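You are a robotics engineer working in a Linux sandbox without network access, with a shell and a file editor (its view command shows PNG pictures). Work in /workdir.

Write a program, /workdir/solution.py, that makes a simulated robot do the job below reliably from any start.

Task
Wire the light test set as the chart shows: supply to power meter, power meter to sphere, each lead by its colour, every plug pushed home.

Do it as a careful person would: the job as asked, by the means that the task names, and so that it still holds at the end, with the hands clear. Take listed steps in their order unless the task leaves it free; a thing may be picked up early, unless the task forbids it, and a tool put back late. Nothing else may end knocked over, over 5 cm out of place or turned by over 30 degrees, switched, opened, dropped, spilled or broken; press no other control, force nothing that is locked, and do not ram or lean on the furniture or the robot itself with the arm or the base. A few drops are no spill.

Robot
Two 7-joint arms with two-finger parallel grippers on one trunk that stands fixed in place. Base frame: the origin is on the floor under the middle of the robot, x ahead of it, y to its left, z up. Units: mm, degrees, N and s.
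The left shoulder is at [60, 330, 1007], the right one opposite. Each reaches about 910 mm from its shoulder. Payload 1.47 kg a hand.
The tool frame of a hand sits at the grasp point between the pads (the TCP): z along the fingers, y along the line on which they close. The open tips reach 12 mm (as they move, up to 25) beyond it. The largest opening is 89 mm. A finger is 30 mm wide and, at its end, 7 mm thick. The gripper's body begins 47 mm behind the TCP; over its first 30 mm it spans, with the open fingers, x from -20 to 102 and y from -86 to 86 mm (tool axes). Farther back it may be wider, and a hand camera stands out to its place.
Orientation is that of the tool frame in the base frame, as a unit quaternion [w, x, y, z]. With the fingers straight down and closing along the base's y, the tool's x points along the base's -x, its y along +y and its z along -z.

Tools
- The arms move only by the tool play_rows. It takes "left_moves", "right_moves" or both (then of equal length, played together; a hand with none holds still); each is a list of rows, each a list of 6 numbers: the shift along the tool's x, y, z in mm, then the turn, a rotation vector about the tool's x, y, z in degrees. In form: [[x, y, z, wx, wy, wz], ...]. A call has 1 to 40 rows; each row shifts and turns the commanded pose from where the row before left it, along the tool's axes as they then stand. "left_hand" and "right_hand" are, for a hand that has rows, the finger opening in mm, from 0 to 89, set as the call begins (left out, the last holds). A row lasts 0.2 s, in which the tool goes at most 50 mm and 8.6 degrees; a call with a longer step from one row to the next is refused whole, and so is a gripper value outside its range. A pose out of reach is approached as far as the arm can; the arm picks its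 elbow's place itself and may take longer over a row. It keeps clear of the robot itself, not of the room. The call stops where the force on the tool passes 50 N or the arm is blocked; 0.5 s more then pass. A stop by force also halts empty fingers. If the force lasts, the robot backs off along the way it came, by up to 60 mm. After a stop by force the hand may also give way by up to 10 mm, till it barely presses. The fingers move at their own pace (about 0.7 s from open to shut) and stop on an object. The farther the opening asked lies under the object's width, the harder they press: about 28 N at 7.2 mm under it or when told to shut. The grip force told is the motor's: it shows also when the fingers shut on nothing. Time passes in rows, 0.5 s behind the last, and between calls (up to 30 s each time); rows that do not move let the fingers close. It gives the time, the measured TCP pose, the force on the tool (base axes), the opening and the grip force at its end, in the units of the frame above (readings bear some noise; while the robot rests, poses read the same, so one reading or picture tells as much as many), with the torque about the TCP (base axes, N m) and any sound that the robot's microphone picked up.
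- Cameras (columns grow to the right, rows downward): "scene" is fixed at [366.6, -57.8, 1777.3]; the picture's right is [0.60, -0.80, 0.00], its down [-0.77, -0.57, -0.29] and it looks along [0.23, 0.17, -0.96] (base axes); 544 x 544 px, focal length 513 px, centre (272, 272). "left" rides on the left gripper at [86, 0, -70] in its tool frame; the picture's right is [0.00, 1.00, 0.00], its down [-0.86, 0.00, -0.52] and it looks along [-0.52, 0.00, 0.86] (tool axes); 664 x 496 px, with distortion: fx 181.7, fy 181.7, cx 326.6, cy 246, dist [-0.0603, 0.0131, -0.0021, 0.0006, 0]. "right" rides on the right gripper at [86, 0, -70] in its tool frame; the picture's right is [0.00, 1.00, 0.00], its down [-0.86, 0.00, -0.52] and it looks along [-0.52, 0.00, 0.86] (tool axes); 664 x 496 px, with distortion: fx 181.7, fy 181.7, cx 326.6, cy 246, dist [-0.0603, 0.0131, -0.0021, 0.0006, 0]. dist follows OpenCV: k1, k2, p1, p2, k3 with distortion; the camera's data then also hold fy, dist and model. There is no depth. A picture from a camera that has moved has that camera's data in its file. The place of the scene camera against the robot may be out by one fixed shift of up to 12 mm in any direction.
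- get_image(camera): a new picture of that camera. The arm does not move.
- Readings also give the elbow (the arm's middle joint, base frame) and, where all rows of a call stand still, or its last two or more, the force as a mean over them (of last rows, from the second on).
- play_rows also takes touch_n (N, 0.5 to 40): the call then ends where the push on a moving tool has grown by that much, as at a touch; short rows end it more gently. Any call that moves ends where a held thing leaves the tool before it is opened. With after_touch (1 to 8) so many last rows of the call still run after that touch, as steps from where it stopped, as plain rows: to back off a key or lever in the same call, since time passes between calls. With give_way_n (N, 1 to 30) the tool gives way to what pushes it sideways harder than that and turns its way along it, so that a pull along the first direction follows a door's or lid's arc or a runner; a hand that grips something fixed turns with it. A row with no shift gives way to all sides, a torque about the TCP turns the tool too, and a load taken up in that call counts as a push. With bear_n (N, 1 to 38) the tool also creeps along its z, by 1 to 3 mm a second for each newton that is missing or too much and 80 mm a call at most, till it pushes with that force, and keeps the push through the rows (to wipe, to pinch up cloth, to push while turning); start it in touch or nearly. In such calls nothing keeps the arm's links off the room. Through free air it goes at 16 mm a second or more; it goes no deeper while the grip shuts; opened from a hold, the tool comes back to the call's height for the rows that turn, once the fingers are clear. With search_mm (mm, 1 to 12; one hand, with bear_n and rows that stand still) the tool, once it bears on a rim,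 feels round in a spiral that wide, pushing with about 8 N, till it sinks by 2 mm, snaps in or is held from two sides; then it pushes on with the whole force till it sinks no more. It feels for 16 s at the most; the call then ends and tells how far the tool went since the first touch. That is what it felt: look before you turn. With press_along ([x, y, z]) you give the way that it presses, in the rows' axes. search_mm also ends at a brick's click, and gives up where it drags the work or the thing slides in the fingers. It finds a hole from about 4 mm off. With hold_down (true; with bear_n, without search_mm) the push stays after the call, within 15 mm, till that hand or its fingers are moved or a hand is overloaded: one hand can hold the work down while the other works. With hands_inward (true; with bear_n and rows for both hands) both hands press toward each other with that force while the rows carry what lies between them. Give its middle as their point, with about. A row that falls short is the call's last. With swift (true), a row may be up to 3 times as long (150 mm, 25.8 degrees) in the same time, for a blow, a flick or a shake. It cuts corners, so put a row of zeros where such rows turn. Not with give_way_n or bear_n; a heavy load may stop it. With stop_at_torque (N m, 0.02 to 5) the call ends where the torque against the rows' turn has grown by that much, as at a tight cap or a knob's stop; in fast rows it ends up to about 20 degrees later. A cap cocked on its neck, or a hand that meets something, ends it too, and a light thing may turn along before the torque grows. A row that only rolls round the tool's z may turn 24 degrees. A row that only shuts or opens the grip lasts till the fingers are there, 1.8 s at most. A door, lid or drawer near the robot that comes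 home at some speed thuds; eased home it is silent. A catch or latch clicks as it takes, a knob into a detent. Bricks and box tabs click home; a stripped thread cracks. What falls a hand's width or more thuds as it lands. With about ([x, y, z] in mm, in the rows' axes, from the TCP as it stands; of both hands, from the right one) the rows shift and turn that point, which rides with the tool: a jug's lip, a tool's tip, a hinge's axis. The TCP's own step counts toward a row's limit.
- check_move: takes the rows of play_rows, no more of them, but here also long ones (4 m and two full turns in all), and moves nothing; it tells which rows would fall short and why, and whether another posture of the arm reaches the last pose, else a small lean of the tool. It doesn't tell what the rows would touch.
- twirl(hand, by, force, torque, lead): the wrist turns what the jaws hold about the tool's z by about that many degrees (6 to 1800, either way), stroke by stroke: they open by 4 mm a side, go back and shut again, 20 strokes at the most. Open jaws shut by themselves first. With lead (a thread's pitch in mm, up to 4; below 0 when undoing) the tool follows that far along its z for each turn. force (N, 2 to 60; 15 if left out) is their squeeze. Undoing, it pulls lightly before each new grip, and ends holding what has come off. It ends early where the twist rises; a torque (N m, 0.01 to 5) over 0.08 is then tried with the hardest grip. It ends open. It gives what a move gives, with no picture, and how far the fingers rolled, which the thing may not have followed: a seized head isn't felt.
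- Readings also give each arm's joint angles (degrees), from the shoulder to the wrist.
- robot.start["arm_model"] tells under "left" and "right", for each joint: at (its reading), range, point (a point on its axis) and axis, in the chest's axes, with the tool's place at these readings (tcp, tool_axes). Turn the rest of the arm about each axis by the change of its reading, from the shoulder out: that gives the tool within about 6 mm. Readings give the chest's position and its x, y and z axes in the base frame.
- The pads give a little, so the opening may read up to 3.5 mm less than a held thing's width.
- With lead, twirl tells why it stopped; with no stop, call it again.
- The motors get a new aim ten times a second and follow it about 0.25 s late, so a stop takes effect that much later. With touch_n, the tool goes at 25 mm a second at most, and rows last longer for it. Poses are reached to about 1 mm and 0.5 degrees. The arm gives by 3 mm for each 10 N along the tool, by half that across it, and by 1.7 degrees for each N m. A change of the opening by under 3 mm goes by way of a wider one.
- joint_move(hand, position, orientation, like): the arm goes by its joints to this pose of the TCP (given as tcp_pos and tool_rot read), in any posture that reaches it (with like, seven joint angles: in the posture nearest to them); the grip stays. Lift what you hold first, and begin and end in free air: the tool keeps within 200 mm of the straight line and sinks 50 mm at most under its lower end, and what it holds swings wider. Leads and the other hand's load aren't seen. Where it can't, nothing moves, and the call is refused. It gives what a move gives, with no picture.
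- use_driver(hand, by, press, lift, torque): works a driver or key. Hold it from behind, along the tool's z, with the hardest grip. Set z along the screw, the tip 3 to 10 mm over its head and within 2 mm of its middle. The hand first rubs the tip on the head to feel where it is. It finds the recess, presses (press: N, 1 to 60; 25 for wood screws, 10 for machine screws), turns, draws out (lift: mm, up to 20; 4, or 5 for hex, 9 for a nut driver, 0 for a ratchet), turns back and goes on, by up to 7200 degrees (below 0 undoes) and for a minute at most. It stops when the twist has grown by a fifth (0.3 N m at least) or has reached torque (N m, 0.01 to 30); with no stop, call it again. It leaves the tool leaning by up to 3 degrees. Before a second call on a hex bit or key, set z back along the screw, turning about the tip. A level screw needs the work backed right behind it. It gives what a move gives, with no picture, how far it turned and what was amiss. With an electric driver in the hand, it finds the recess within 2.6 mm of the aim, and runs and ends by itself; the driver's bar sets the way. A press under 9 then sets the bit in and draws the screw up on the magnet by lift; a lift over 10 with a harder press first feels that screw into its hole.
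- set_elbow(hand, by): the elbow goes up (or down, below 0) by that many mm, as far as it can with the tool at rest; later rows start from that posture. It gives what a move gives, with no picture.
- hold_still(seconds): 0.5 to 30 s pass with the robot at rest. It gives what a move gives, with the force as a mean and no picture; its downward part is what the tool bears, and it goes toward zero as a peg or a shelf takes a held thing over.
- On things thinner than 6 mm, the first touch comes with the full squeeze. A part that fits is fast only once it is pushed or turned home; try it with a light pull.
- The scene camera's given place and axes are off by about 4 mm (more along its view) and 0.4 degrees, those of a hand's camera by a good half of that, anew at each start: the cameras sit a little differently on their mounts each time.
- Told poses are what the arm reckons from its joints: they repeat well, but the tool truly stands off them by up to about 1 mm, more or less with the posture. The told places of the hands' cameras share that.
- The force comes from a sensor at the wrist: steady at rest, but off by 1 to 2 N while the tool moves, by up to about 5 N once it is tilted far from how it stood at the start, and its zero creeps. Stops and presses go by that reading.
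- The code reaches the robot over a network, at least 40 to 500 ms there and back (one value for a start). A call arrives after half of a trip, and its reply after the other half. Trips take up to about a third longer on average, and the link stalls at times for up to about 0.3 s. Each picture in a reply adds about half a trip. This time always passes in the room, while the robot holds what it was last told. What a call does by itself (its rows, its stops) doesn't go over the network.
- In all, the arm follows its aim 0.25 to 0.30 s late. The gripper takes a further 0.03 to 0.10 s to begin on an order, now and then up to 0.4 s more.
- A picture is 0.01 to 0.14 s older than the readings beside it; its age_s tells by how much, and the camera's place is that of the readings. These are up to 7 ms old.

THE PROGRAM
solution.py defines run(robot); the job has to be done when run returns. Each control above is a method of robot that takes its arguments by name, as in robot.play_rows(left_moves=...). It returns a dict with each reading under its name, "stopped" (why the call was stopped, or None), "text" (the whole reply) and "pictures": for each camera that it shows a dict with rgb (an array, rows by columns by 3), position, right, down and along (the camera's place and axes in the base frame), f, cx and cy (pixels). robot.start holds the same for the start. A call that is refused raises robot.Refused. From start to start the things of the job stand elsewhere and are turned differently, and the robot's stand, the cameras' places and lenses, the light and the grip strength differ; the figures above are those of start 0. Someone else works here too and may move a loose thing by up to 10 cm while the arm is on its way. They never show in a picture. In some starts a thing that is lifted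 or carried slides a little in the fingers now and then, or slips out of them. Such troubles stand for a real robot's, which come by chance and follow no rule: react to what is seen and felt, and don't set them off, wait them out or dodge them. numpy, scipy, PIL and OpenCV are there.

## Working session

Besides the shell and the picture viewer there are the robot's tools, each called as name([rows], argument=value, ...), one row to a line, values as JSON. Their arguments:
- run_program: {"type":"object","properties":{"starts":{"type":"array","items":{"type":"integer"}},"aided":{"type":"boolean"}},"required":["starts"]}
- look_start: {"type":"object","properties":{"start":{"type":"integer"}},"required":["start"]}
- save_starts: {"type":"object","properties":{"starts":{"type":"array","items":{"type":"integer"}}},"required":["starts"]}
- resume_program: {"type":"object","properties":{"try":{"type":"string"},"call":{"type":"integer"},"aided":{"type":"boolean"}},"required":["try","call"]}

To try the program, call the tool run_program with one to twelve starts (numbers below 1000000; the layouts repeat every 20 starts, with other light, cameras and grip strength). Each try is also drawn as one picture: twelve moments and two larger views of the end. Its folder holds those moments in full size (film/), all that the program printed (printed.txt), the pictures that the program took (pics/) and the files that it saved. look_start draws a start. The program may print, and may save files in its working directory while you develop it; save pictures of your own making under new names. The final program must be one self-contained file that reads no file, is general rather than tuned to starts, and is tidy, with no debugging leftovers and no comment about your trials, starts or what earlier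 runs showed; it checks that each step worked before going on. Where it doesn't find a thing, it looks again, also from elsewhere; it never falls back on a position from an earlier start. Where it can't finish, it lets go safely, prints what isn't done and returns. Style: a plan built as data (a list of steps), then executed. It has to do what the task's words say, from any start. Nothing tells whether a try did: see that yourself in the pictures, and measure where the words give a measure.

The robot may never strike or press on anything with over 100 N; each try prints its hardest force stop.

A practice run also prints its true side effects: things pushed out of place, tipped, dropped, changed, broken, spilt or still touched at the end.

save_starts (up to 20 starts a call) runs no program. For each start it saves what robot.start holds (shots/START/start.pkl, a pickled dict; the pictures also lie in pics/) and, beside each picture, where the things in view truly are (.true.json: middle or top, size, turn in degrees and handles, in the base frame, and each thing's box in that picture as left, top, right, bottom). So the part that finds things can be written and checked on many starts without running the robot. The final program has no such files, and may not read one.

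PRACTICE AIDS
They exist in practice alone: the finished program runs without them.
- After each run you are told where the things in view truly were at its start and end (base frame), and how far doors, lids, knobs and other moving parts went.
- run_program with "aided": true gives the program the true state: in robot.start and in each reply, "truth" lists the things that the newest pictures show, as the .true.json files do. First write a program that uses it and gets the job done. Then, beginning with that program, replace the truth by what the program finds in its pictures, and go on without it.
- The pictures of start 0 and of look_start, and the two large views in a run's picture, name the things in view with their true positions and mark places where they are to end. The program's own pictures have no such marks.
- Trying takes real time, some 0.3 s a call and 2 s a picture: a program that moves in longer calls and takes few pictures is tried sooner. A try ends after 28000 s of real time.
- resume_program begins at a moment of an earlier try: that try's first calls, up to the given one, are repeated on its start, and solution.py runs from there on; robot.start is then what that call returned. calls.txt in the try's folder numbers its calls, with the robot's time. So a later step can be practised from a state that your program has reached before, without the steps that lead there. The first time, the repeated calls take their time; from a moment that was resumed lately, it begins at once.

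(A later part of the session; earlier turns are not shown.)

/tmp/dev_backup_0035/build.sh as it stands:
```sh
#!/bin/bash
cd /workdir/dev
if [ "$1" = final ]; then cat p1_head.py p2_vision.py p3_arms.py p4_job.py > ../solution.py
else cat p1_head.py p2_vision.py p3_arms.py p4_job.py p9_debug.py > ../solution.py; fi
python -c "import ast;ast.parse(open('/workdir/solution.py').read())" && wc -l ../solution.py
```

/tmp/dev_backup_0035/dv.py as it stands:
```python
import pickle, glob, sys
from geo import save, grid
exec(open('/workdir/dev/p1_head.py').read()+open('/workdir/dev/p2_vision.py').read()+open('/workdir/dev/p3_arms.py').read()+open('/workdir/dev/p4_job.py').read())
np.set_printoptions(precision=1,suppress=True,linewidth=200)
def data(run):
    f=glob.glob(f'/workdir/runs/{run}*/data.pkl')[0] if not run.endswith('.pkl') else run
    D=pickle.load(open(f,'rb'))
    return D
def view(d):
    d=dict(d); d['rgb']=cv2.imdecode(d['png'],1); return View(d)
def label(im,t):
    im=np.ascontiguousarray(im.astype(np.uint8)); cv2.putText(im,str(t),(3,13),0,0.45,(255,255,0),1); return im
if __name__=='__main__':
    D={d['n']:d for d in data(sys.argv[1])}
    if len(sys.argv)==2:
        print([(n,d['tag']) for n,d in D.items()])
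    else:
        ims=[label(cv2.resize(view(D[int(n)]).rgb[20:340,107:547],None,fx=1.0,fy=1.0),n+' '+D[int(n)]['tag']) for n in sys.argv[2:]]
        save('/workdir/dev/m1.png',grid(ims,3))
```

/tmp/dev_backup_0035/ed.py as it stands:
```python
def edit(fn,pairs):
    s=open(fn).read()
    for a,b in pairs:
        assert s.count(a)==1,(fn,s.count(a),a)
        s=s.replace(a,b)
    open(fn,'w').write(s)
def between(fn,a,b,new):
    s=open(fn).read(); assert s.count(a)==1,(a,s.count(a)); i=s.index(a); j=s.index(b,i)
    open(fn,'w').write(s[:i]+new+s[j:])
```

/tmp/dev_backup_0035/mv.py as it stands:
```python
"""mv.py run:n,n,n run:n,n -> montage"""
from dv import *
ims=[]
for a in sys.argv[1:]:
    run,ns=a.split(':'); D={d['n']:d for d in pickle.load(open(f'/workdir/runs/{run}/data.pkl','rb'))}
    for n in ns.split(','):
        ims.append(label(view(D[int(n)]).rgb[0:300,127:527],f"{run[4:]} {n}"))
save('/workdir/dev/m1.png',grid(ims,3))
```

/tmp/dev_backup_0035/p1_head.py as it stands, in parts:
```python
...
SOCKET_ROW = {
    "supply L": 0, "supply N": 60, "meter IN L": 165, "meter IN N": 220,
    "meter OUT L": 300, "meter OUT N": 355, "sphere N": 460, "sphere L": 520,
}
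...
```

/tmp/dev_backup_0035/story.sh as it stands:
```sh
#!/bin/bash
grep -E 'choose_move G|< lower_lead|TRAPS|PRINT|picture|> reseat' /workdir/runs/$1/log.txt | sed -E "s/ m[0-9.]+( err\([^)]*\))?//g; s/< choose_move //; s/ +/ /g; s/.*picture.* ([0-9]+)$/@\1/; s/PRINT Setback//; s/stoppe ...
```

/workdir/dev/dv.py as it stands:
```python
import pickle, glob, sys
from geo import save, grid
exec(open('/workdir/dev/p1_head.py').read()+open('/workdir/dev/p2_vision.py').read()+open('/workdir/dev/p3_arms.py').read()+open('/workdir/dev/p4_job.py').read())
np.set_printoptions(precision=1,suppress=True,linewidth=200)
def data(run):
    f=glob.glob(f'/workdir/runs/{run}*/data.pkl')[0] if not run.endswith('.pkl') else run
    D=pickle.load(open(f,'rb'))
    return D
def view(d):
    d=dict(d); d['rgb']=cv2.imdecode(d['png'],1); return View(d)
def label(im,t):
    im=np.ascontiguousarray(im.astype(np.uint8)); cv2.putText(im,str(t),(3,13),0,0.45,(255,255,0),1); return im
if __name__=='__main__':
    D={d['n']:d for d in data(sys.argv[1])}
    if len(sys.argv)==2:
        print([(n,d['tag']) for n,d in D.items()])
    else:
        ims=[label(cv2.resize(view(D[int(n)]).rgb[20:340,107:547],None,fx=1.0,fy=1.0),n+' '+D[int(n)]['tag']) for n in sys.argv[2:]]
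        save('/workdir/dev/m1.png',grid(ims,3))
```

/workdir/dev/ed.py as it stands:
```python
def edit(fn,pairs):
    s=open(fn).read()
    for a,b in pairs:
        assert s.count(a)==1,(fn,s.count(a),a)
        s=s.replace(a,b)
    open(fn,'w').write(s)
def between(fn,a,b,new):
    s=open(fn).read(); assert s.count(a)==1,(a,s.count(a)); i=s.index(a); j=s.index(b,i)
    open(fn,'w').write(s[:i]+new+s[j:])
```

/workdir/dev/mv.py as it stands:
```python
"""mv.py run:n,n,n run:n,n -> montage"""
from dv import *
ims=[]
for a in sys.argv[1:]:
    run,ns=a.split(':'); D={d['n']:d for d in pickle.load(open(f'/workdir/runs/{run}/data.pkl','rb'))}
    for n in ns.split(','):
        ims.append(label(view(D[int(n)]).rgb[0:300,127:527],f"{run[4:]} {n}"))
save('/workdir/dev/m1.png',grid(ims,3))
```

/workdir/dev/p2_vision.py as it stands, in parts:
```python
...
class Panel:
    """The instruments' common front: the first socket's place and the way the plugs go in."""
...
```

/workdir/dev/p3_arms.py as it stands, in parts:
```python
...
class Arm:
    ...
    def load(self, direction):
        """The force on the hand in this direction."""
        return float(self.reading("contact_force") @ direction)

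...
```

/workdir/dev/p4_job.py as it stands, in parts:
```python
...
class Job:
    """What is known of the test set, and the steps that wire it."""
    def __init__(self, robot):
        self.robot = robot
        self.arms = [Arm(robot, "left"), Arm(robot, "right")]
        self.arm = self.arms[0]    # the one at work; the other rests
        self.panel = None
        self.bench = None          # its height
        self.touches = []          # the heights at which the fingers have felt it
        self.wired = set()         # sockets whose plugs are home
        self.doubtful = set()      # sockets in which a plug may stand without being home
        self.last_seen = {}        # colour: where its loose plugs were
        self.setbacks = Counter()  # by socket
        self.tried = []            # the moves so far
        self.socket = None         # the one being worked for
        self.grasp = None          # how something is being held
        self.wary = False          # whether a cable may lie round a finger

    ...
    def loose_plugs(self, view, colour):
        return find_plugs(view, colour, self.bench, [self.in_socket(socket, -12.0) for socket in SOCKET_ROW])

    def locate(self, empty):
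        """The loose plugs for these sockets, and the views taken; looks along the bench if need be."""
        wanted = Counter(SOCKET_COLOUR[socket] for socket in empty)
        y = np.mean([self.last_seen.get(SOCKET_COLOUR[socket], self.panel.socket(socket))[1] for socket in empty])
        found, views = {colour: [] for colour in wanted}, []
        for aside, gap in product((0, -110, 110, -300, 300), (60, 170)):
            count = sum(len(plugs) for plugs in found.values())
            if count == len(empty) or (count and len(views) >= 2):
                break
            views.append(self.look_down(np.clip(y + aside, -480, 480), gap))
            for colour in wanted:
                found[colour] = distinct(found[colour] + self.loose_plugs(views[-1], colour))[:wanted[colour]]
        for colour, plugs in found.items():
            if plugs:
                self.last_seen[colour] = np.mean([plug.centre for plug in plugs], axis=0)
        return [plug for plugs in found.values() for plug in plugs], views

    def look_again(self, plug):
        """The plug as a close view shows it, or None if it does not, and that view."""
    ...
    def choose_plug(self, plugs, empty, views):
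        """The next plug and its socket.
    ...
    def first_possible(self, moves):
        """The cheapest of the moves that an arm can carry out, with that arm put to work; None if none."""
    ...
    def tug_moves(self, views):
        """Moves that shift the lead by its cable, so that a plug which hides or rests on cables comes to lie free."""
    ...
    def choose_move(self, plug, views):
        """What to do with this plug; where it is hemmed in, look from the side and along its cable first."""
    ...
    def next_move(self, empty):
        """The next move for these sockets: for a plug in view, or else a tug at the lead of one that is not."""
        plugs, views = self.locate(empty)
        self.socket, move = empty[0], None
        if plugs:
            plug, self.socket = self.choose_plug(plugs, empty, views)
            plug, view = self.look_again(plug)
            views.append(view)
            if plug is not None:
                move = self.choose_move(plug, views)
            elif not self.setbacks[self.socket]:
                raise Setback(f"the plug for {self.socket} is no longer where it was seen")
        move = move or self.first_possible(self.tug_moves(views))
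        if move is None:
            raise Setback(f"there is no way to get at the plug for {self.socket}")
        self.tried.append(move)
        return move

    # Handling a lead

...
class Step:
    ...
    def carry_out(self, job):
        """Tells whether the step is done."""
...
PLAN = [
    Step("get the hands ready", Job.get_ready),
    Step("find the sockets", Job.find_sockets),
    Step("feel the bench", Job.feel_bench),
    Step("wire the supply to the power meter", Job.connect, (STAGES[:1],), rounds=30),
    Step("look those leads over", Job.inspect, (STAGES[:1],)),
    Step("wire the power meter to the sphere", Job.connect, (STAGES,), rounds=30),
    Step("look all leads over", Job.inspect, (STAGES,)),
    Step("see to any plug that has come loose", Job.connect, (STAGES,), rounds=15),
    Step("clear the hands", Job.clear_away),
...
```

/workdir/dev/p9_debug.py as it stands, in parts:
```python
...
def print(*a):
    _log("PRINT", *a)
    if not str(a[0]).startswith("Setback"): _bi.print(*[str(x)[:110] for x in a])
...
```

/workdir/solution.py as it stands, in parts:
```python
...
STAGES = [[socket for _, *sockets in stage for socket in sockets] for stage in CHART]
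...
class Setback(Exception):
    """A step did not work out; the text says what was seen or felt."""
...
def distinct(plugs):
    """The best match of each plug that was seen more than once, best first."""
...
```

```bash
cd /workdir/dev && cat p9_debug.py; cat summ.sh story.sh build.sh
```

```text
# ======================= development hook (not part of the final program)
import pickle as _pickle, time as _time, traceback as _tb, builtins as _bi
np.set_printoptions(precision=1, suppress=True, linewidth=220)
_run = run
_LOG = None
_TRUTH = [None]
_DATA = []
_T = [0.0]
def _log(*a):
    _bi.print(f"[{_T[0]:6.1f}]", *a, file=_LOG, flush=True)
def print(*a):
    _log("PRINT", *a)
    if not str(a[0]).startswith("Setback"): _bi.print(*[str(x)[:110] for x in a])
class _Spy:
    def __init__(s, r): s._r = r; s.start = r.start; s.Refused = r.Refused; s.n = 0
    def __getattr__(s, name):
        f = getattr(s._r, name)
        def call(**k):
            r = f(**k); s.n += 1
            if r.get("truth"): _TRUTH[0] = r["truth"]
            if "time_s" in r: _T[0] = r["time_s"]
            if name == "check_move":
                if "every row" not in r["text"]: _log("    check", r["text"][:160].replace("\n", " | "))
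            elif name == "get_image":
                _log("    picture", k, s.n)
            else:
                h = k.get("hand") or ("left" if "left_moves" in k else "right")
                o = {a: b for a, b in k.items() if "moves" not in a and a not in ("press_along", "like", "orientation", "position", "hand")}
                extra = [l for l in r["text"].splitlines() if l.startswith("heard") or "went" in l]
                R = Rotation.from_quat(np.roll(r[h + "_tool_rot"], -1)).as_matrix()
                _log(f"    #{s.n}", name, h[0], len(k.get(h + "_moves", [])), o, "p", np.array(r[h + "_tcp_pos"]),
                     "ytr", np.degrees([np.arctan2(-R[0, 1], R[1, 1]), np.arctan2(-R[2, 0], -R[2, 2]), R[2, 1]]),
                     "F", np.array(r[h + "_contact_force"]), "w", r[h + "_gripper_width"], "J", np.array(r[h + "_joint angles"]).round().astype(int)[[0, 1, 6]], (r["stopped"] or "")[:70], *extra)
            return r
        return call
def _true(colour, near):
    T = [t for t in (_TRUTH[0] or []) if t["name"] == colour + " plug"]
    if not T: return None
    t = min(T, key=lambda t: np.linalg.norm(np.array(t["centre"]) - near))
    return np.array(t["centre"]) - 3 * heading(t["yaw"] + 90), wrap(t["yaw"] + 90)
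def _short(x):
    if isinstance(x, Plug):
        t = _true(x.colour, x.centre)
        e = "" if t is None or x.misfit == 0 else f" err({(x.centre - t[0]) @ x.axis:.1f},{(x.centre - t[0]) @ heading(x.yaw + 90):.1f},{x.centre[2] - t[0][2]:.1f},{wrap(x.yaw - t[1]):.1f})"
        return f"<{x.colour} {x.centre} {x.yaw:.0f} m{x.misfit:.2f}{e}>"
    if isinstance(x, (list, tuple)): return "[" + ", ".join(_short(v) for v in x) + "]"
    if isinstance(x, (View, Job, Arm)): return ""
    if isinstance(x, Move): return f"{_short(x.grasp)} cost {x.cost:.0f} back {x.back:.0f} {_short(x.thing)} to {x.goal.centre} {x.goal.yaw:.0f}"
    if isinstance(x, Grasp): return f"G({x.kind} o{x.opening:.0f} t{x.tilt:.0f} a{x.along:.0f} c{x.clearance} r{x.turn:.0f})"
    return str(x)
def _trace(owner, name):
    f = getattr(owner, name) if owner else globals()[name]
    def g(*a, **k):
        if owner is Job: _log(">", name, a[0].socket)
        r = f(*a, **k)
        if r is not None: _log("<", name, _short(r))
        return r
    setattr(owner, name, g) if owner else globals().__setitem__(name, g)
for _n in ("locate", "lower_lead", "look_again", "next_move", "take", "put_down", "insert", "reseat"):
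    if hasattr(Job, _n): _trace(Job, _n)
for _n in ("find_mount_error", "find_hole", "find_panel", "find_slide"):
    if _n in globals(): _trace(None, _n)
_tr = Job.traps
def _traps(self, views, plug, socket):
    r = _tr(self, views, plug, socket)
    if r: _log("   TRAPS", socket, len(r), np.mean(r, axis=0))
    return r
Job.traps = _traps
_itw = in_the_way
def in_the_way(views, points, thing):
    n = _itw(views, points, thing)
    return n
_sp = shows_plug
def shows_plug(view, plug):
    r = _sp(view, plug); _log("      shows", plug.colour, plug.centre, r, colour_of(view, plug, -10.0, 0.0)); return r
_look = Arm.look
def _look2(self):
    import sys
    v = _look(self); fr = sys._getframe(1); tag = fr.f_code.co_name
    job = fr.f_locals.get("self")
    d = dict(tag=tag, side=self.side, png=cv2.imencode(".png", v.rgb.astype(np.uint8))[1], position=v.origin, right=v.axes[0], down=v.axes[1], along=v.axes[2],
             f=v.lens[0], fy=v.lens[1], cx=v.lens[2], cy=v.lens[3], dist=v.dist, tcp=self.position, frame=self.frame, truth=_TRUTH[0], time=_T[0], n=self.robot.n,
             colour=fr.f_locals.get("colour"), socket=getattr(job, "socket", None))
    if tag == "line_up": d["colour"] = SOCKET_COLOUR[job.socket]
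    if isinstance(job, Job) and job.panel is not None:
        d.update(first=job.panel.first.copy(), yaw=job.panel.yaw, bench=job.bench, wired=set(job.wired), grasp=job.grasp and vars(job.grasp).copy())
        if job.grasp is not None and d["colour"]:
            t = _true(d["colour"], self.position)
            if t is not None:
                nominal = job.grasp.pose(Plug("", np.zeros(3), self.pose.yaw))
                _log("    INHAND true-nominal", t[0] - (self.position - nominal.position), "yaw", round(t[1], 1))
    _DATA.append(d)
    return v
Arm.look = _look2
def run(robot):
    global _LOG
    _LOG = open("log.txt", "w"); t0 = _time.time()
    try:
        _run(_Spy(robot))
    except Exception:
        _log(_tb.format_exc()); _bi.print("CRASH", _tb.format_exc()[-400:])
    _log("real seconds", round(_time.time() - t0))
    _pickle.dump(_DATA, open("data.pkl", "wb"))
#!/bin/bash
# one-line summary per run dir
for d in "$@"; do
  f=$d/log.txt
  echo "== $(basename $d) $(tail -1 $f | cut -c1-40) takes=$(grep -c '> take' $f) light=$(grep -c 'G(light' $f) cable=$(grep -c 'G(cable' $f) tug=$(grep -c 'G(tug' $f) reseat=$(grep -c '> reseat' $f) jm=$(grep -c joint_move $f) nosnap=$(grep search_mm $f | grep -vc snap) falseshows=$(grep 'shows' $f | tail -8 | grep -c False)"
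  grep -E 'PRINT|Traceback|Error' $f | grep -v 'All four' | cut -c1-120 | uniq -c -s 9 | head -8
done
#!/bin/bash
grep -E 'next_move G|< lower_lead|TRAPS|PRINT|picture|> reseat' /workdir/runs/$1/log.txt | sed -E "s/ m[0-9.]+( err\([^)]*\))?//g; s/< next_move //; s/ +/ /g; s/.*picture.* ([0-9]+)$/@\1/; s/PRINT Setback//; s/stopped in row.*//" | tr '\n' ' ' | sed -E 's/ (\[ ?[0-9]+\.[0-9]\])/\n\1/g' | cut -c1-190
#!/bin/bash
cd /workdir/dev
case "$1" in
  final) cat p1_head.py p2_vision.py p3_arms.py p4_job.py > ../solution.py;;
  faults) cat p1_head.py p2_vision.py p3_arms.py p4_job.py p8_faults.py p9_debug.py > ../solution.py;;
  *) cat p1_head.py p2_vision.py p3_arms.py p4_job.py p9_debug.py > ../solution.py;;
esac
python -c "import ast;ast.parse(open('/workdir/solution.py').read())" && wc -l ../solution.py
```

```bash
cd /workdir/dev && ls ../runs/034_start140 ../runs/034_start140/film; python mv.py 034_start140:400,405 034_start141:525,530 034_start144:365,370 034_start149:368,373 034_start151:487
```

```text
../runs/034_start140:
calls.txt
data.pkl
film
film.png
log.txt
pics
printed.txt
solution.py

../runs/034_start140/film:
00_0s.png
01_37s.png
02_60s.png
03_115s.png
04_145s.png
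05_210s.png
06_270s.png
07_407s.png
08_511s.png
09_729s.png
10_866s.png
11_1004s.png
```

View /workdir/dev/m1.png

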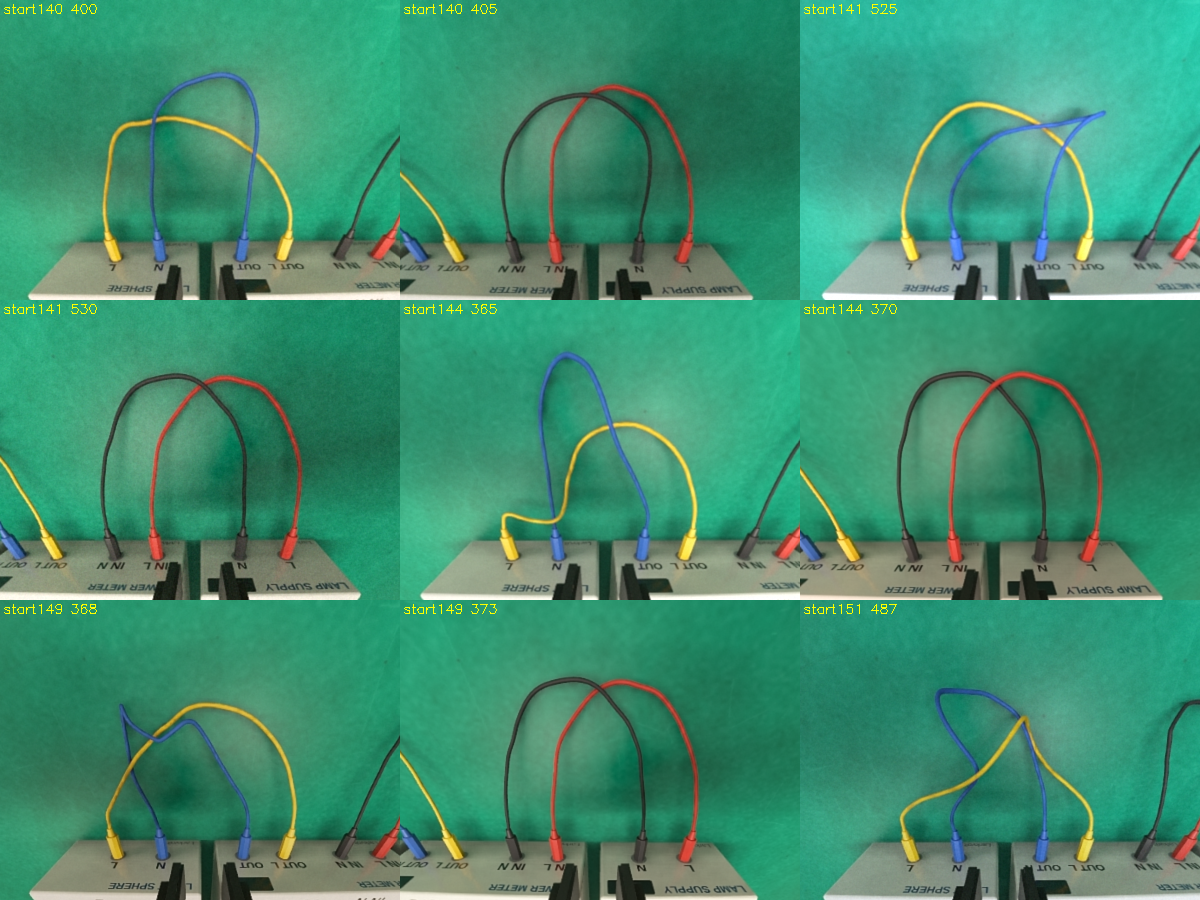

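```bash
cd /workdir/dev && cat > /tmp/e.py <<'EOF'
from ed import edit
edit('p4_job.py', [
('''        self.tried = []            # the moves so far
''','''        self.tried = []            # the moves so far
        self.passed_over = []      # sightings of plugs that have led to nothing, since the last move
'''),
('''            for colour in wanted:
                found[colour] = distinct(found[colour] + self.loose_plugs(views[-1], colour))[:wanted[colour]]
''','''            for colour in wanted:
                seen = [plug for plug in self.loose_plugs(views[-1], colour)
                        if all(np.linalg.norm(plug.centre - other.centre) > 15 for other in self.passed_over)]
                found[colour] = distinct(found[colour] + seen)[:wanted[colour]]
'''),
('''        plugs, views = self.locate(empty)
        self.socket, move = empty[0], None
        if plugs:
            plug, self.socket = self.choose_plug(plugs, empty, views)
            plug, view = self.look_again(plug)
            views.append(view)
            if plug is not None:
                move = self.choose_move(plug, views)
            elif not self.setbacks[self.socket]:
                raise Setback(f"the plug for {self.socket} is no longer where it was seen")
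        move = move or self.first_possible(self.tug_moves(views))
        if move is None:
            raise Setback(f"there is no way to get at the plug for {self.socket}")
        self.tried.append(move)
        return move
''','''        plugs, views = self.locate(empty)
        if plugs:
            sighting, self.socket = self.choose_plug(plugs, empty, views)
            self.passed_over.append(sighting)
            plug, view = self.look_again(sighting)
            if plug is None:
                raise Setback(f"the plug for {self.socket} is not where it was seen")
            move = self.choose_move(plug, [*views, view])
        else:
            self.socket, self.passed_over = empty[0], []
            move = self.first_possible(self.tug_moves(views))
        if move is None:
            raise Setback(f"there is no way to get at the plug for {self.socket}")
        self.passed_over = []
        self.tried.append(move)
        return move
'''),
('''Job.connect, (STAGES[:1],), rounds=30)''','''Job.connect, (STAGES[:1],), rounds=40)'''),
('''Job.connect, (STAGES,), rounds=30)''','''Job.connect, (STAGES,), rounds=40)'''),
('''Job.connect, (STAGES,), rounds=15)''','''Job.connect, (STAGES,), rounds=20)'''),
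])
EOF
python /tmp/e.py 2>&1 || PYTHONPATH=. python /tmp/e.py; grep -n "passed_over" p4_job.py; grep -n "57[0-9]\b" ../runs/034_start148/calls.txt | head; sed -n '570,582p' ../runs/034_start148/calls.txt | cut -c1-150; ls ../runs | tail -30; sed -n '/^def run/,$p' ../runs/033*/solution.py | head -40
```

```text
Traceback (most recent call last):
  File "/tmp/e.py", line 1, in <module>
    from ed import edit
ModuleNotFoundError: No module named 'ed'
106:        self.passed_over = []      # sightings of plugs that have led to nothing, since the last move
207:                        if all(np.linalg.norm(plug.centre - other.centre) > 15 for other in self.passed_over)]
424:            self.passed_over.append(sighting)
430:            self.socket, self.passed_over = empty[0], []
434:        self.passed_over = []
570:570 1181.8 s play_rows
571:571 1184.0 s play_rows
572:572 1185.4 s play_rows
573:573 1216.3 s play_rows
574:574 1216.4 s check_move
575:575 1219.9 s play_rows
576:576 1220.9 s play_rows
577:577 1224.9 s play_rows
578:578 1226.7 s play_rows
579:579 1230.2 s play_rows
570 1181.8 s play_rows
571 1184.0 s play_rows
572 1185.4 s play_rows
573 1216.3 s play_rows
574 1216.4 s check_move
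575 1219.9 s play_rows
576 1220.9 s play_rows
577 1224.9 s play_rows
578 1226.7 s play_rows
579 1230.2 s play_rows
580 1230.3 s get_image
581 1230.9 s check_move
582 1232.3 s play_rows
031_start135
031_start136
031_start137
031_start138
031_start139
031_start500000
031_start999991
032_start121
032_start122
032_start123
032_start124
032_start125
032_start126
032_start127
032_start128
032_start129
032_start130
033_start128
034_start140
034_start141
034_start143
034_start144
034_start146
034_start148
034_start149
034_start151
034_start152
034_start155
034_start157
034_start159
def run(robot):
    job = Job(robot)
    for number, step in enumerate(PLAN):
        if not step.carry_out(job):
            job.recover()
            print(f"Not done: {'; '.join(left.name for left in PLAN[number:])}.")
            return
    print("All four leads are wired as the chart shows.")

def run(robot):
    job = Job(robot); job.panel = Panel(np.array([614.2, 310.0, 780.1]), 0.25); job.bench = 740.1; job.touches = [740.1]
    job.wired = set(SOCKET_ROW) - {"sphere L"}
    for step in PLAN[:1] + PLAN[5:]:
        print(step.name, step.carry_out(job))


# ======================= development hook (not part of the final program)
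import pickle as _pickle, time as _time, traceback as _tb, builtins as _bi
np.set_printoptions(precision=1, suppress=True, linewidth=220)
_run = run
_LOG = None
_TRUTH = [None]
_DATA = []
_T = [0.0]
def _log(*a):
    _bi.print(f"[{_T[0]:6.1f}]", *a, file=_LOG, flush=True)
def print(*a):
    _log("PRINT", *a)
    if not str(a[0]).startswith("Setback"): _bi.print(*[str(x)[:110] for x in a])
class _Spy:
    def __init__(s, r): s._r = r; s.start = r.start; s.Refused = r.Refused; s.n = 0
    def __getattr__(s, name):
        f = getattr(s._r, name)
        def call(**k):
            r = f(**k); s.n += 1
            if r.get("truth"): _TRUTH[0] = r["truth"]
            if "time_s" in r: _T[0] = r["time_s"]
            if name == "check_move":
                if "every row" not in r["text"]: _log("    check", r["text"][:160].replace("\n", " | "))
            elif name == "get_image":
```

```bash
cd /workdir/dev && python - <<'EOF'
from dv import *
D={d['n']:d for d in pickle.load(open('/workdir/runs/034_start148/data.pkl','rb'))}
d=D[580]; print(repr(d['first'].tolist()), d['yaw'], d['bench'], d['wired'])
stub=f'''

def run(robot):
    job = Job(robot); job.panel = Panel(np.array({d['first'].tolist()}), {d['yaw']}); job.bench = {d['bench']}; job.touches = [{d['bench']}]
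    job.wired = set(SOCKET_ROW) - {{"sphere L"}}
    job.last_seen["yellow"] = np.array([484.8, -52.1, 747.2])
    for step in PLAN[:1] + PLAN[5:]:
        print(step.name, step.carry_out(job))
'''
open('/workdir/solution.py','w').write(''.join(open(f).read() for f in ('p1_head.py','p2_vision.py','p3_arms.py','p4_job.py'))+stub+open('p9_debug.py').read())
EOF
sed -n '/#57[0-9]/p' ../runs/034_start148/log.txt | cut -c1-200
```

```text
[613.3871183293923, 310.1765119864736, 780.1917368739852] 0.022619442989423377 740.1917368739852 {'meter IN N', 'meter OUT N', 'supply L', 'sphere N', 'meter OUT L', 'meter IN L', 'supply N'}
[1181.8]     #570 play_rows l 1 {'touch_n': 7.0} p [ 484.9 -209.3  782.5] ytr [ 0.2  3.7 -0.2] F [-1.2  0.7  0.3] w 13.7 J [-111  -57 -138] 
[1184.0]     #571 play_rows l 8 {'touch_n': 7.0} p [ 485.1 -210.4  774. ] ytr [ 0.2  4.  -0.1] F [-0.8 -1.   2.9] w 13.7 J [-111  -58 -138] 
[1185.4]     #572 play_rows l 3 {'left_hand': 20.0} p [ 484.5 -209.   771.9] ytr [ 0.2  4.  -0.1] F [-1.   0.4  0.5] w 19.7 J [-111  -58 -138] 
[1216.3]     #573 play_rows l 27 {'touch_n': 7.0} p [ 402.8  399.8 1001.1] ytr [-0.   0.1  0. ] F [-1.6  0.   0.1] w 19.7 J [-129   42 -163] 
[1219.9]     #575 play_rows l 14 {'left_hand': 26.0} p [551.1 -53.6 898.7] ytr [-0.2  4.9  0.1] F [-1.4  0.2  0.4] w 25.7 J [-110  -37 -155] 
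[1220.9]     #576 play_rows l 2 {'left_hand': 26.0} p [553.4 -51.9 900.5] ytr [-0.2  4.9  0.1] F [-1.6  0.1  0.4] w 25.7 J [-110  -37 -156] 
[1224.9]     #577 play_rows l 13 {} p [398.6 399.2 998.2] ytr [ 0.3  0.1 -0.2] F [-1.8  0.2  0.3] w 25.7 J [-128   44 -161] 
[1226.7]     #578 play_rows l 2 {} p [ 399.6  399.9 1000.8] ytr [-0.2 -0.3 -0. ] F [-1.3  0.3  0.1] w 25.7 J [-127   43 -162] 
[1230.2]     #579 play_rows l 14 {} p [555.8 -51.9 899.4] ytr [0.  5.  0.1] F [-1.6  0.4  0. ] w 25.7 J [-110  -38 -156] 
```

resume_program(try="034_start148", call=578)

```text
start 148: the program ran to its end; ended at 1978 s after 387 calls; force stops 0; side effects: none; picture: runs/035_start148/film.png
truly, at the start (base frame, mm): red lead middle [436.0, 287.0, 742.0]; red plug middle [550.0, 329.0, 747.0], turned -91.0 degrees; red plug middle [548.0, 231.0, 747.0], turned -98.0 degrees; black lead middle [417.0, 174.0, 742.0]; black plug middle [542.0, 182.0, 747.0], turned -103.0 degrees; black plug middle [507.0, 89.0, 747.0], turned -111.0 degrees; yellow lead middle [413.0, -61.0, 743.0]; yellow plug middle [509.0, 20.0, 747.0], turned -75.0 degrees; yellow plug middle [536.0, -77.0, 747.0], turned -73.0 degrees; blue lead middle [383.0, -149.0, 743.0]; blue plug middle [518.0, -162.0, 747.0], turned -108.0 degrees; blue plug middle [454.0, -231.0, 747.0], turned -112.0 degrees
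truly, at the end (base frame, mm): red lead middle [494.0, 227.0, 759.0]; red plug middle [602.0, 310.0, 780.0], turned -90.0 degrees; red plug middle [602.0, 145.0, 780.0], turned -90.0 degrees; black lead middle [494.0, 162.0, 759.0]; black plug middle [602.0, 250.0, 780.0], turned -90.0 degrees; black plug middle [602.0, 90.0, 780.0], turned -90.0 degrees; yellow lead middle [532.0, -110.0, 760.0]; yellow plug middle [601.0, 10.0, 780.0], turned -90.0 degrees; yellow plug middle [601.0, -210.0, 780.0], turned -89.0 degrees; blue lead middle [533.0, -153.0, 760.0]; blue plug middle [602.0, -45.0, 780.0], turned -90.0 degrees; blue plug middle [602.0, -150.0, 780.0], turned -90.0 degrees
get the hands ready True
wire the power meter to the sphere True
look all leads over True
see to any plug that has come loose True
clear the hands True
```

```bash
cd /workdir/dev && ./story.sh 035_start148
```

```text
@4 @8
[1234.1] PRINT get the hands ready True @14 @20 @25 @28 @31 @34
[1272.6] G(light o20 t4 a-14 c4.8 r0) cost 1292 back 46 <yellow [ 480.7 -210. 747.2] 14> to [ 489.1 -233.9 759.2] 0 @47 @50 @53 @56
[1318.3] G(light o20 t14 a-14 c4.8 r0) cost 936 back 46 <yellow [ 481. -222.3 747.2] 19> to [ 493.3 -244.1 759.2] 0 @70 @73 @76 @79 @82 @85
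[1373.7] G(light o20 t14 a-14 c4.8 r180) cost 1124 back 0 <yellow [ 489.3 -227.4 747.2] 27> to [ 421.4 -232.7 759.2] 0 @105 @108 @111 @114 @117
[1450.7] G(light o20 t14 a-14 c4.8 r0) cost 304 back 0 <yellow [ 430. -215.4 747.2] -1> to [ 499.8 -220.6 759.2] -0 @130 @133 @136 @139
[1495.2] G(light o20 t4 a6 c4.8 r0) cost 776 back 0 <yellow [ 495.4 -215.6 747.2] 14> to [ 480.5 -236.7 759.2] 0 @152 @155 @158 @161
[1538.6] G(light o20 t4 a6 c4.8 r0) cost 384 back 0 <yellow [ 480.5 -229.4 747.2] 6> to [ 489. -255.6 759.2] 0 @174 @177 @180 @184
[1582.4] G(light o20 t14 a-14 c4.8 r0) cost 600 back 0 <yellow [ 485.3 -236.2 747.2] 24> to [ 497.5 -259. 759.2] 0 @197 @200 @203 @206
[1624.8] G(light o20 t4 a6 c4.8 r0) cost 520 back 0 <yellow [ 490.1 -239.8 747.2] 29> to [ 503.9 -262.8 759.2] 0 @219 @222 @225 @228
[1668.2] G(light o20 t4 a6 c4.8 r0) cost 452 back 0 <yellow [ 495.2 -242.2 747.2] 33> to [ 520.4 -258. 759.2] 0 @241 @244 @247 @250
[1711.9] G(light o20 t4 a6 c4.8 r0) cost 80 back 0 <yellow [ 509.9 -240.1 747.2] 35> to [ 531.7 -253. 759.2] 0 @263 @266 @269 @272
[1757.0] G(firm o18 t10 a-5 c1.2 r0) cost 284 back 0 <yellow [ 520.2 -236.9 747.2] 27> to [ 531.6 -209.9 780.2] 0
[1766.5] : the fingers did not come down on the bench. @282 @285 @288 @292
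[1791.8] G(light o26 t4 a6 c4.8 r0) cost 80 back 0 <yellow [ 520.5 -236.1 747.2] 28> to [ 533. -259. 759.2] 0 @305 @308 @311 @314
[1836.5] G(firm o18 t15 a-5 c1.2 r0) cost 353 back 0 <yellow [ 519.5 -238.1 747.2] 26> to [ 531.6 -209.9 780.2] 0
[1845.8] : the fingers did not come down on the bench. @324 @327 @330 @333
[1870.0] G(light o26 t4 a6 c4.8 r0) cost 80 back 0 <yellow [ 519.5 -237. 747.2] 27> to [ 532.5 -261.4 759.2] 0 @346 @349 @352 @355
[1914.8] G(firm o18 t15 a-5 c1.2 r0) cost 317 back 0 <yellow [ 519.7 -242.4 747.2] 25> to [ 531.6 -209.9 780.2] 0 @363
[1964.7] PRINT wire the power meter to the sphere True @379 @385
[1974.3] PRINT look all leads over True
[1974.3] PRINT see to any plug that has come loose True
[1977.6] PRINT clear the hands True 
```

View /workdir/runs/035_start148/film.png

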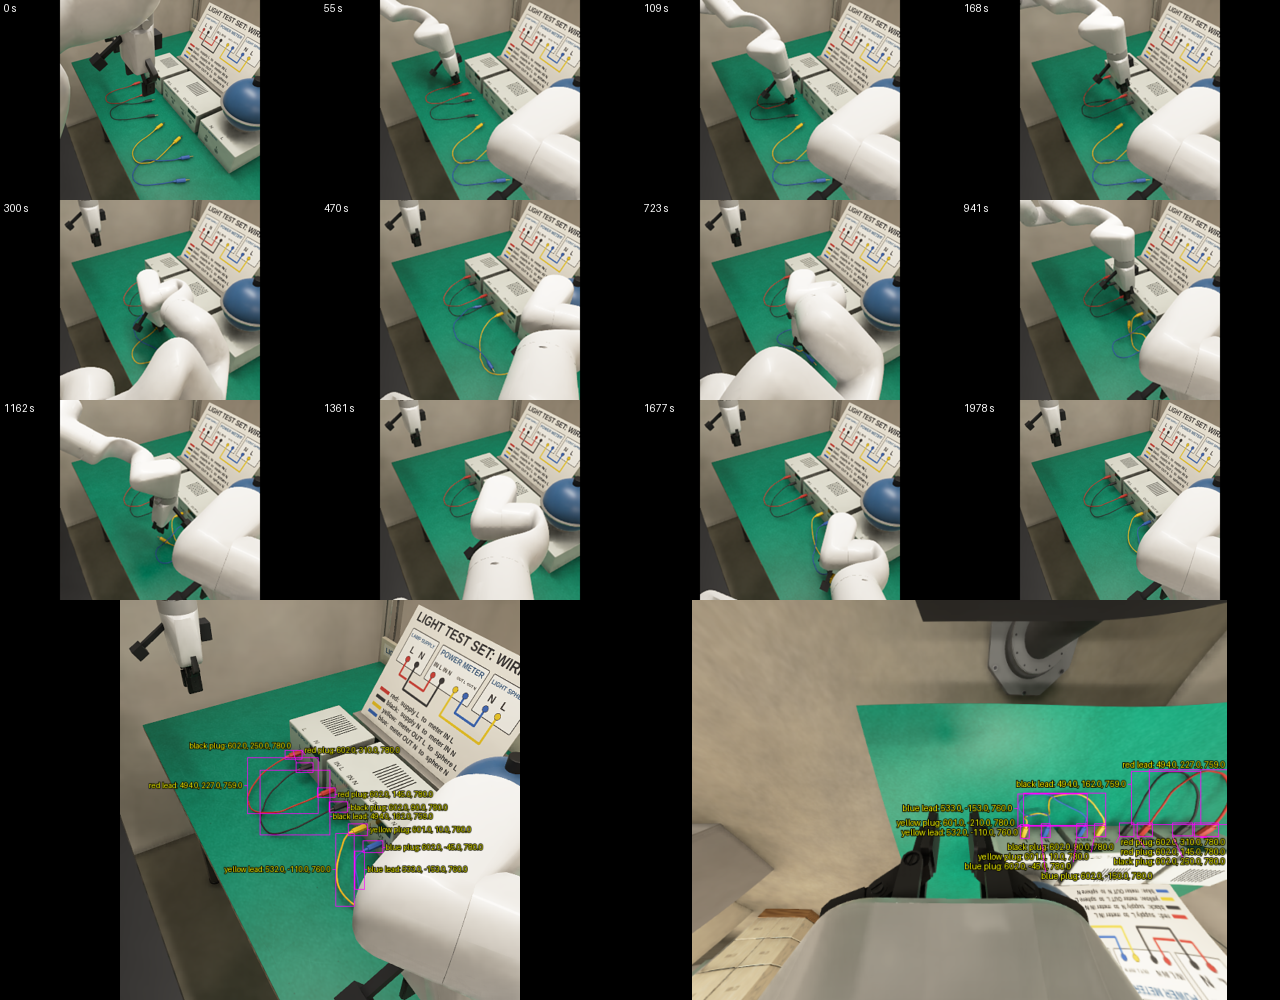

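```bash
cd /workdir/dev && ./build.sh final && cd /workdir && awk 'length>120{print FILENAME": "FNR": "length}' solution.py; python -m pyflakes solution.py 2>&1 | head; python - <<'EOF'
import ast,re,collections
src=open('/workdir/solution.py').read()
t=ast.parse(src)
defs=[]
for n in ast.walk(t):
    if isinstance(n,(ast.FunctionDef,ast.ClassDef)): defs.append(n.name)
for n in t.body:
    if isinstance(n,ast.Assign):
        defs+= [x.id for x in n.targets if isinstance(x,ast.Name)]
    if isinstance(n,(ast.Import,ast.ImportFrom)):
        defs+= [a.asname or a.name for a in n.names]
for n in ast.walk(t):
    if isinstance(n,ast.Attribute) and isinstance(n.ctx,ast.Store): defs.append(n.attr)
for d in sorted(set(defs)):
    c=len(re.findall(r'\b'+re.escape(d)+r'\b',src))
    if c<2: print('unused',d)
# unused locals / args
for f in ast.walk(t):
    if isinstance(f,ast.FunctionDef):
        st={n.id for n in ast.walk(f) if isinstance(n,ast.Name) and isinstance(n.ctx,ast.Store)}|{a.arg for a in f.args.args}
        ld={n.id for n in ast.walk(f) if isinstance(n,ast.Name) and isinstance(n.ctx,ast.Load)}
        u=st-ld-{'_','self'}
        if u: print(f.name,u)
print([w for w in ('open(','pickle','truth','aided','trial','start 0','debug','imwrite','sleep') if w in src])
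EOF
grep -n "print(" solution.py; grep -n "#" solution.py | cut -c1-150
```

```text
1389 ../solution.py
python3.13: No module named pyflakes
unused run
[]
1362:                print(f"Setback: {setback}.")
1387:            print(f"Not done: {'; '.join(left.name for left in PLAN[number:])}.")
1389:    print("All four leads are wired as the chart shows.")
21:# ---------------------------------------------------------------- the test set
23:# The chart, in the task's two stages: (colour, left socket, right socket).
30:# The sockets from left to right, with their distance from the first one.
35:SOCKET_HEIGHT = 40.0    # over the bench, as are the next two
38:SPHERE_DEPTH = 140.0    # behind the sockets
43:# A plug, measured along its axis from the middle of its body towards the pin.
52:# A finger.
53:FINGER_END = 25.0    # beyond the TCP, with the gripper nearly shut
56:# Two corners of the box that a wide open finger looks like, in the tool's axes; y counts from the opening.
59:# The leads' colours, as log(red / green) and log(blue / green).
81:# ---------------------------------------------------------------------- vision
83:FINGER_ROW = 8    # the fingers begin at least this many rows under a picture's centre
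163:        # A bright colour's blurred rim passes through grey.
534:# ------------------------------------------------------------------------ arms
537:REST_PLACE = (400.0, 400.0, 1000.0)    # of the left hand; the right one mirrors it
538:REST_JOINTS = [-123.0, 48.0, 128.0, 133.0, -36.0, 82.0, -158.0]    # elbow out, so the wrist can turn
540:GIVE = 0.35    # mm by which a held plug yields for each N
576:        self.mount_error = np.zeros(3)    # of the camera, in the tool's axes
577:        self.sounds = set()               # heard, and not yet attended to
723:# ---------------------------------------------------------------------- grasps
725:CARRY = 60.0        # a plug is carried this far over the bench, above all cables
726:LOOKOUT = 160.0     # the TCP's height over the bench between plugs
727:STANDOFF = 50.0     # from the pin's tip to the socket, while lining up
728:FEW = 15            # so many points of a grasp's room may seem taken by noise
730:# Points on the outside of the gripper, its camera and the wrist, in the tool's axes.
750:    along: float                    # the pads' middle on the plug's axis
751:    clearance: float                # the fingertips' height over the bench
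752:    radius: float = PLUG_RADIUS     # of what is held
753:    turn: float = 0.0               # the hand's heading less the plug's
768:# Holds firm enough to push a plug home, best first.
771:# Holds that pass over cables on the bench, good for laying a plug down elsewhere.
774:# A hold on the cable, for towing a plug out from under others.
776:# A wider one, for lifting a cable that may not lie flat.
787:    back: float = 0.0    # how far it is drawn back on the bench before it is lifted
801:# --------------------------------------------------------------------- the job
803:PUSH = 18.0         # N, as are the next two
805:SNAG = 7.0          # a pull that tells of a cable drawn taut
806:WIGGLE = 1.2        # frees a pin that binds in its socket
807:EASY = 20.0         # a move that costs less is made without looking for others
808:BLOCKED = 1e5       # the cost of a move that cannot be made
809:MOST_SLIDE = 3.0    # a plug that sits farther off in the fingers is taken anew; 1 mm more for each setback
818:        self.arm = self.arms[0]    # the one at work; the other rests
820:        self.bench = None          # its height
821:        self.touches = []          # the heights at which the fingers have felt it
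822:        self.wired = set()         # sockets whose plugs are home
823:        self.doubtful = set()      # sockets in which a plug may stand without being home
824:        self.last_seen = {}        # colour: where its loose plugs were
825:        self.setbacks = Counter()  # by socket
826:        self.tried = []            # the moves so far
827:        self.passed_over = []      # sightings of plugs that have led to nothing, since the last move
828:        self.socket = None         # the one being worked for
829:        self.grasp = None          # how something is being held
830:        self.wary = False          # whether a cable may lie round a finger
832:    # Getting about
875:    # Finding things
954:    # Choosing what to do
1042:            # A wrist turns farther outward than inward, so the heading counts as well as the place.
1159:    # Handling a lead
1227:            # A cable that has caught on a finger drops off when the hand gives way to it.
1345:# -------------------------------------------------------------------- the plan
```

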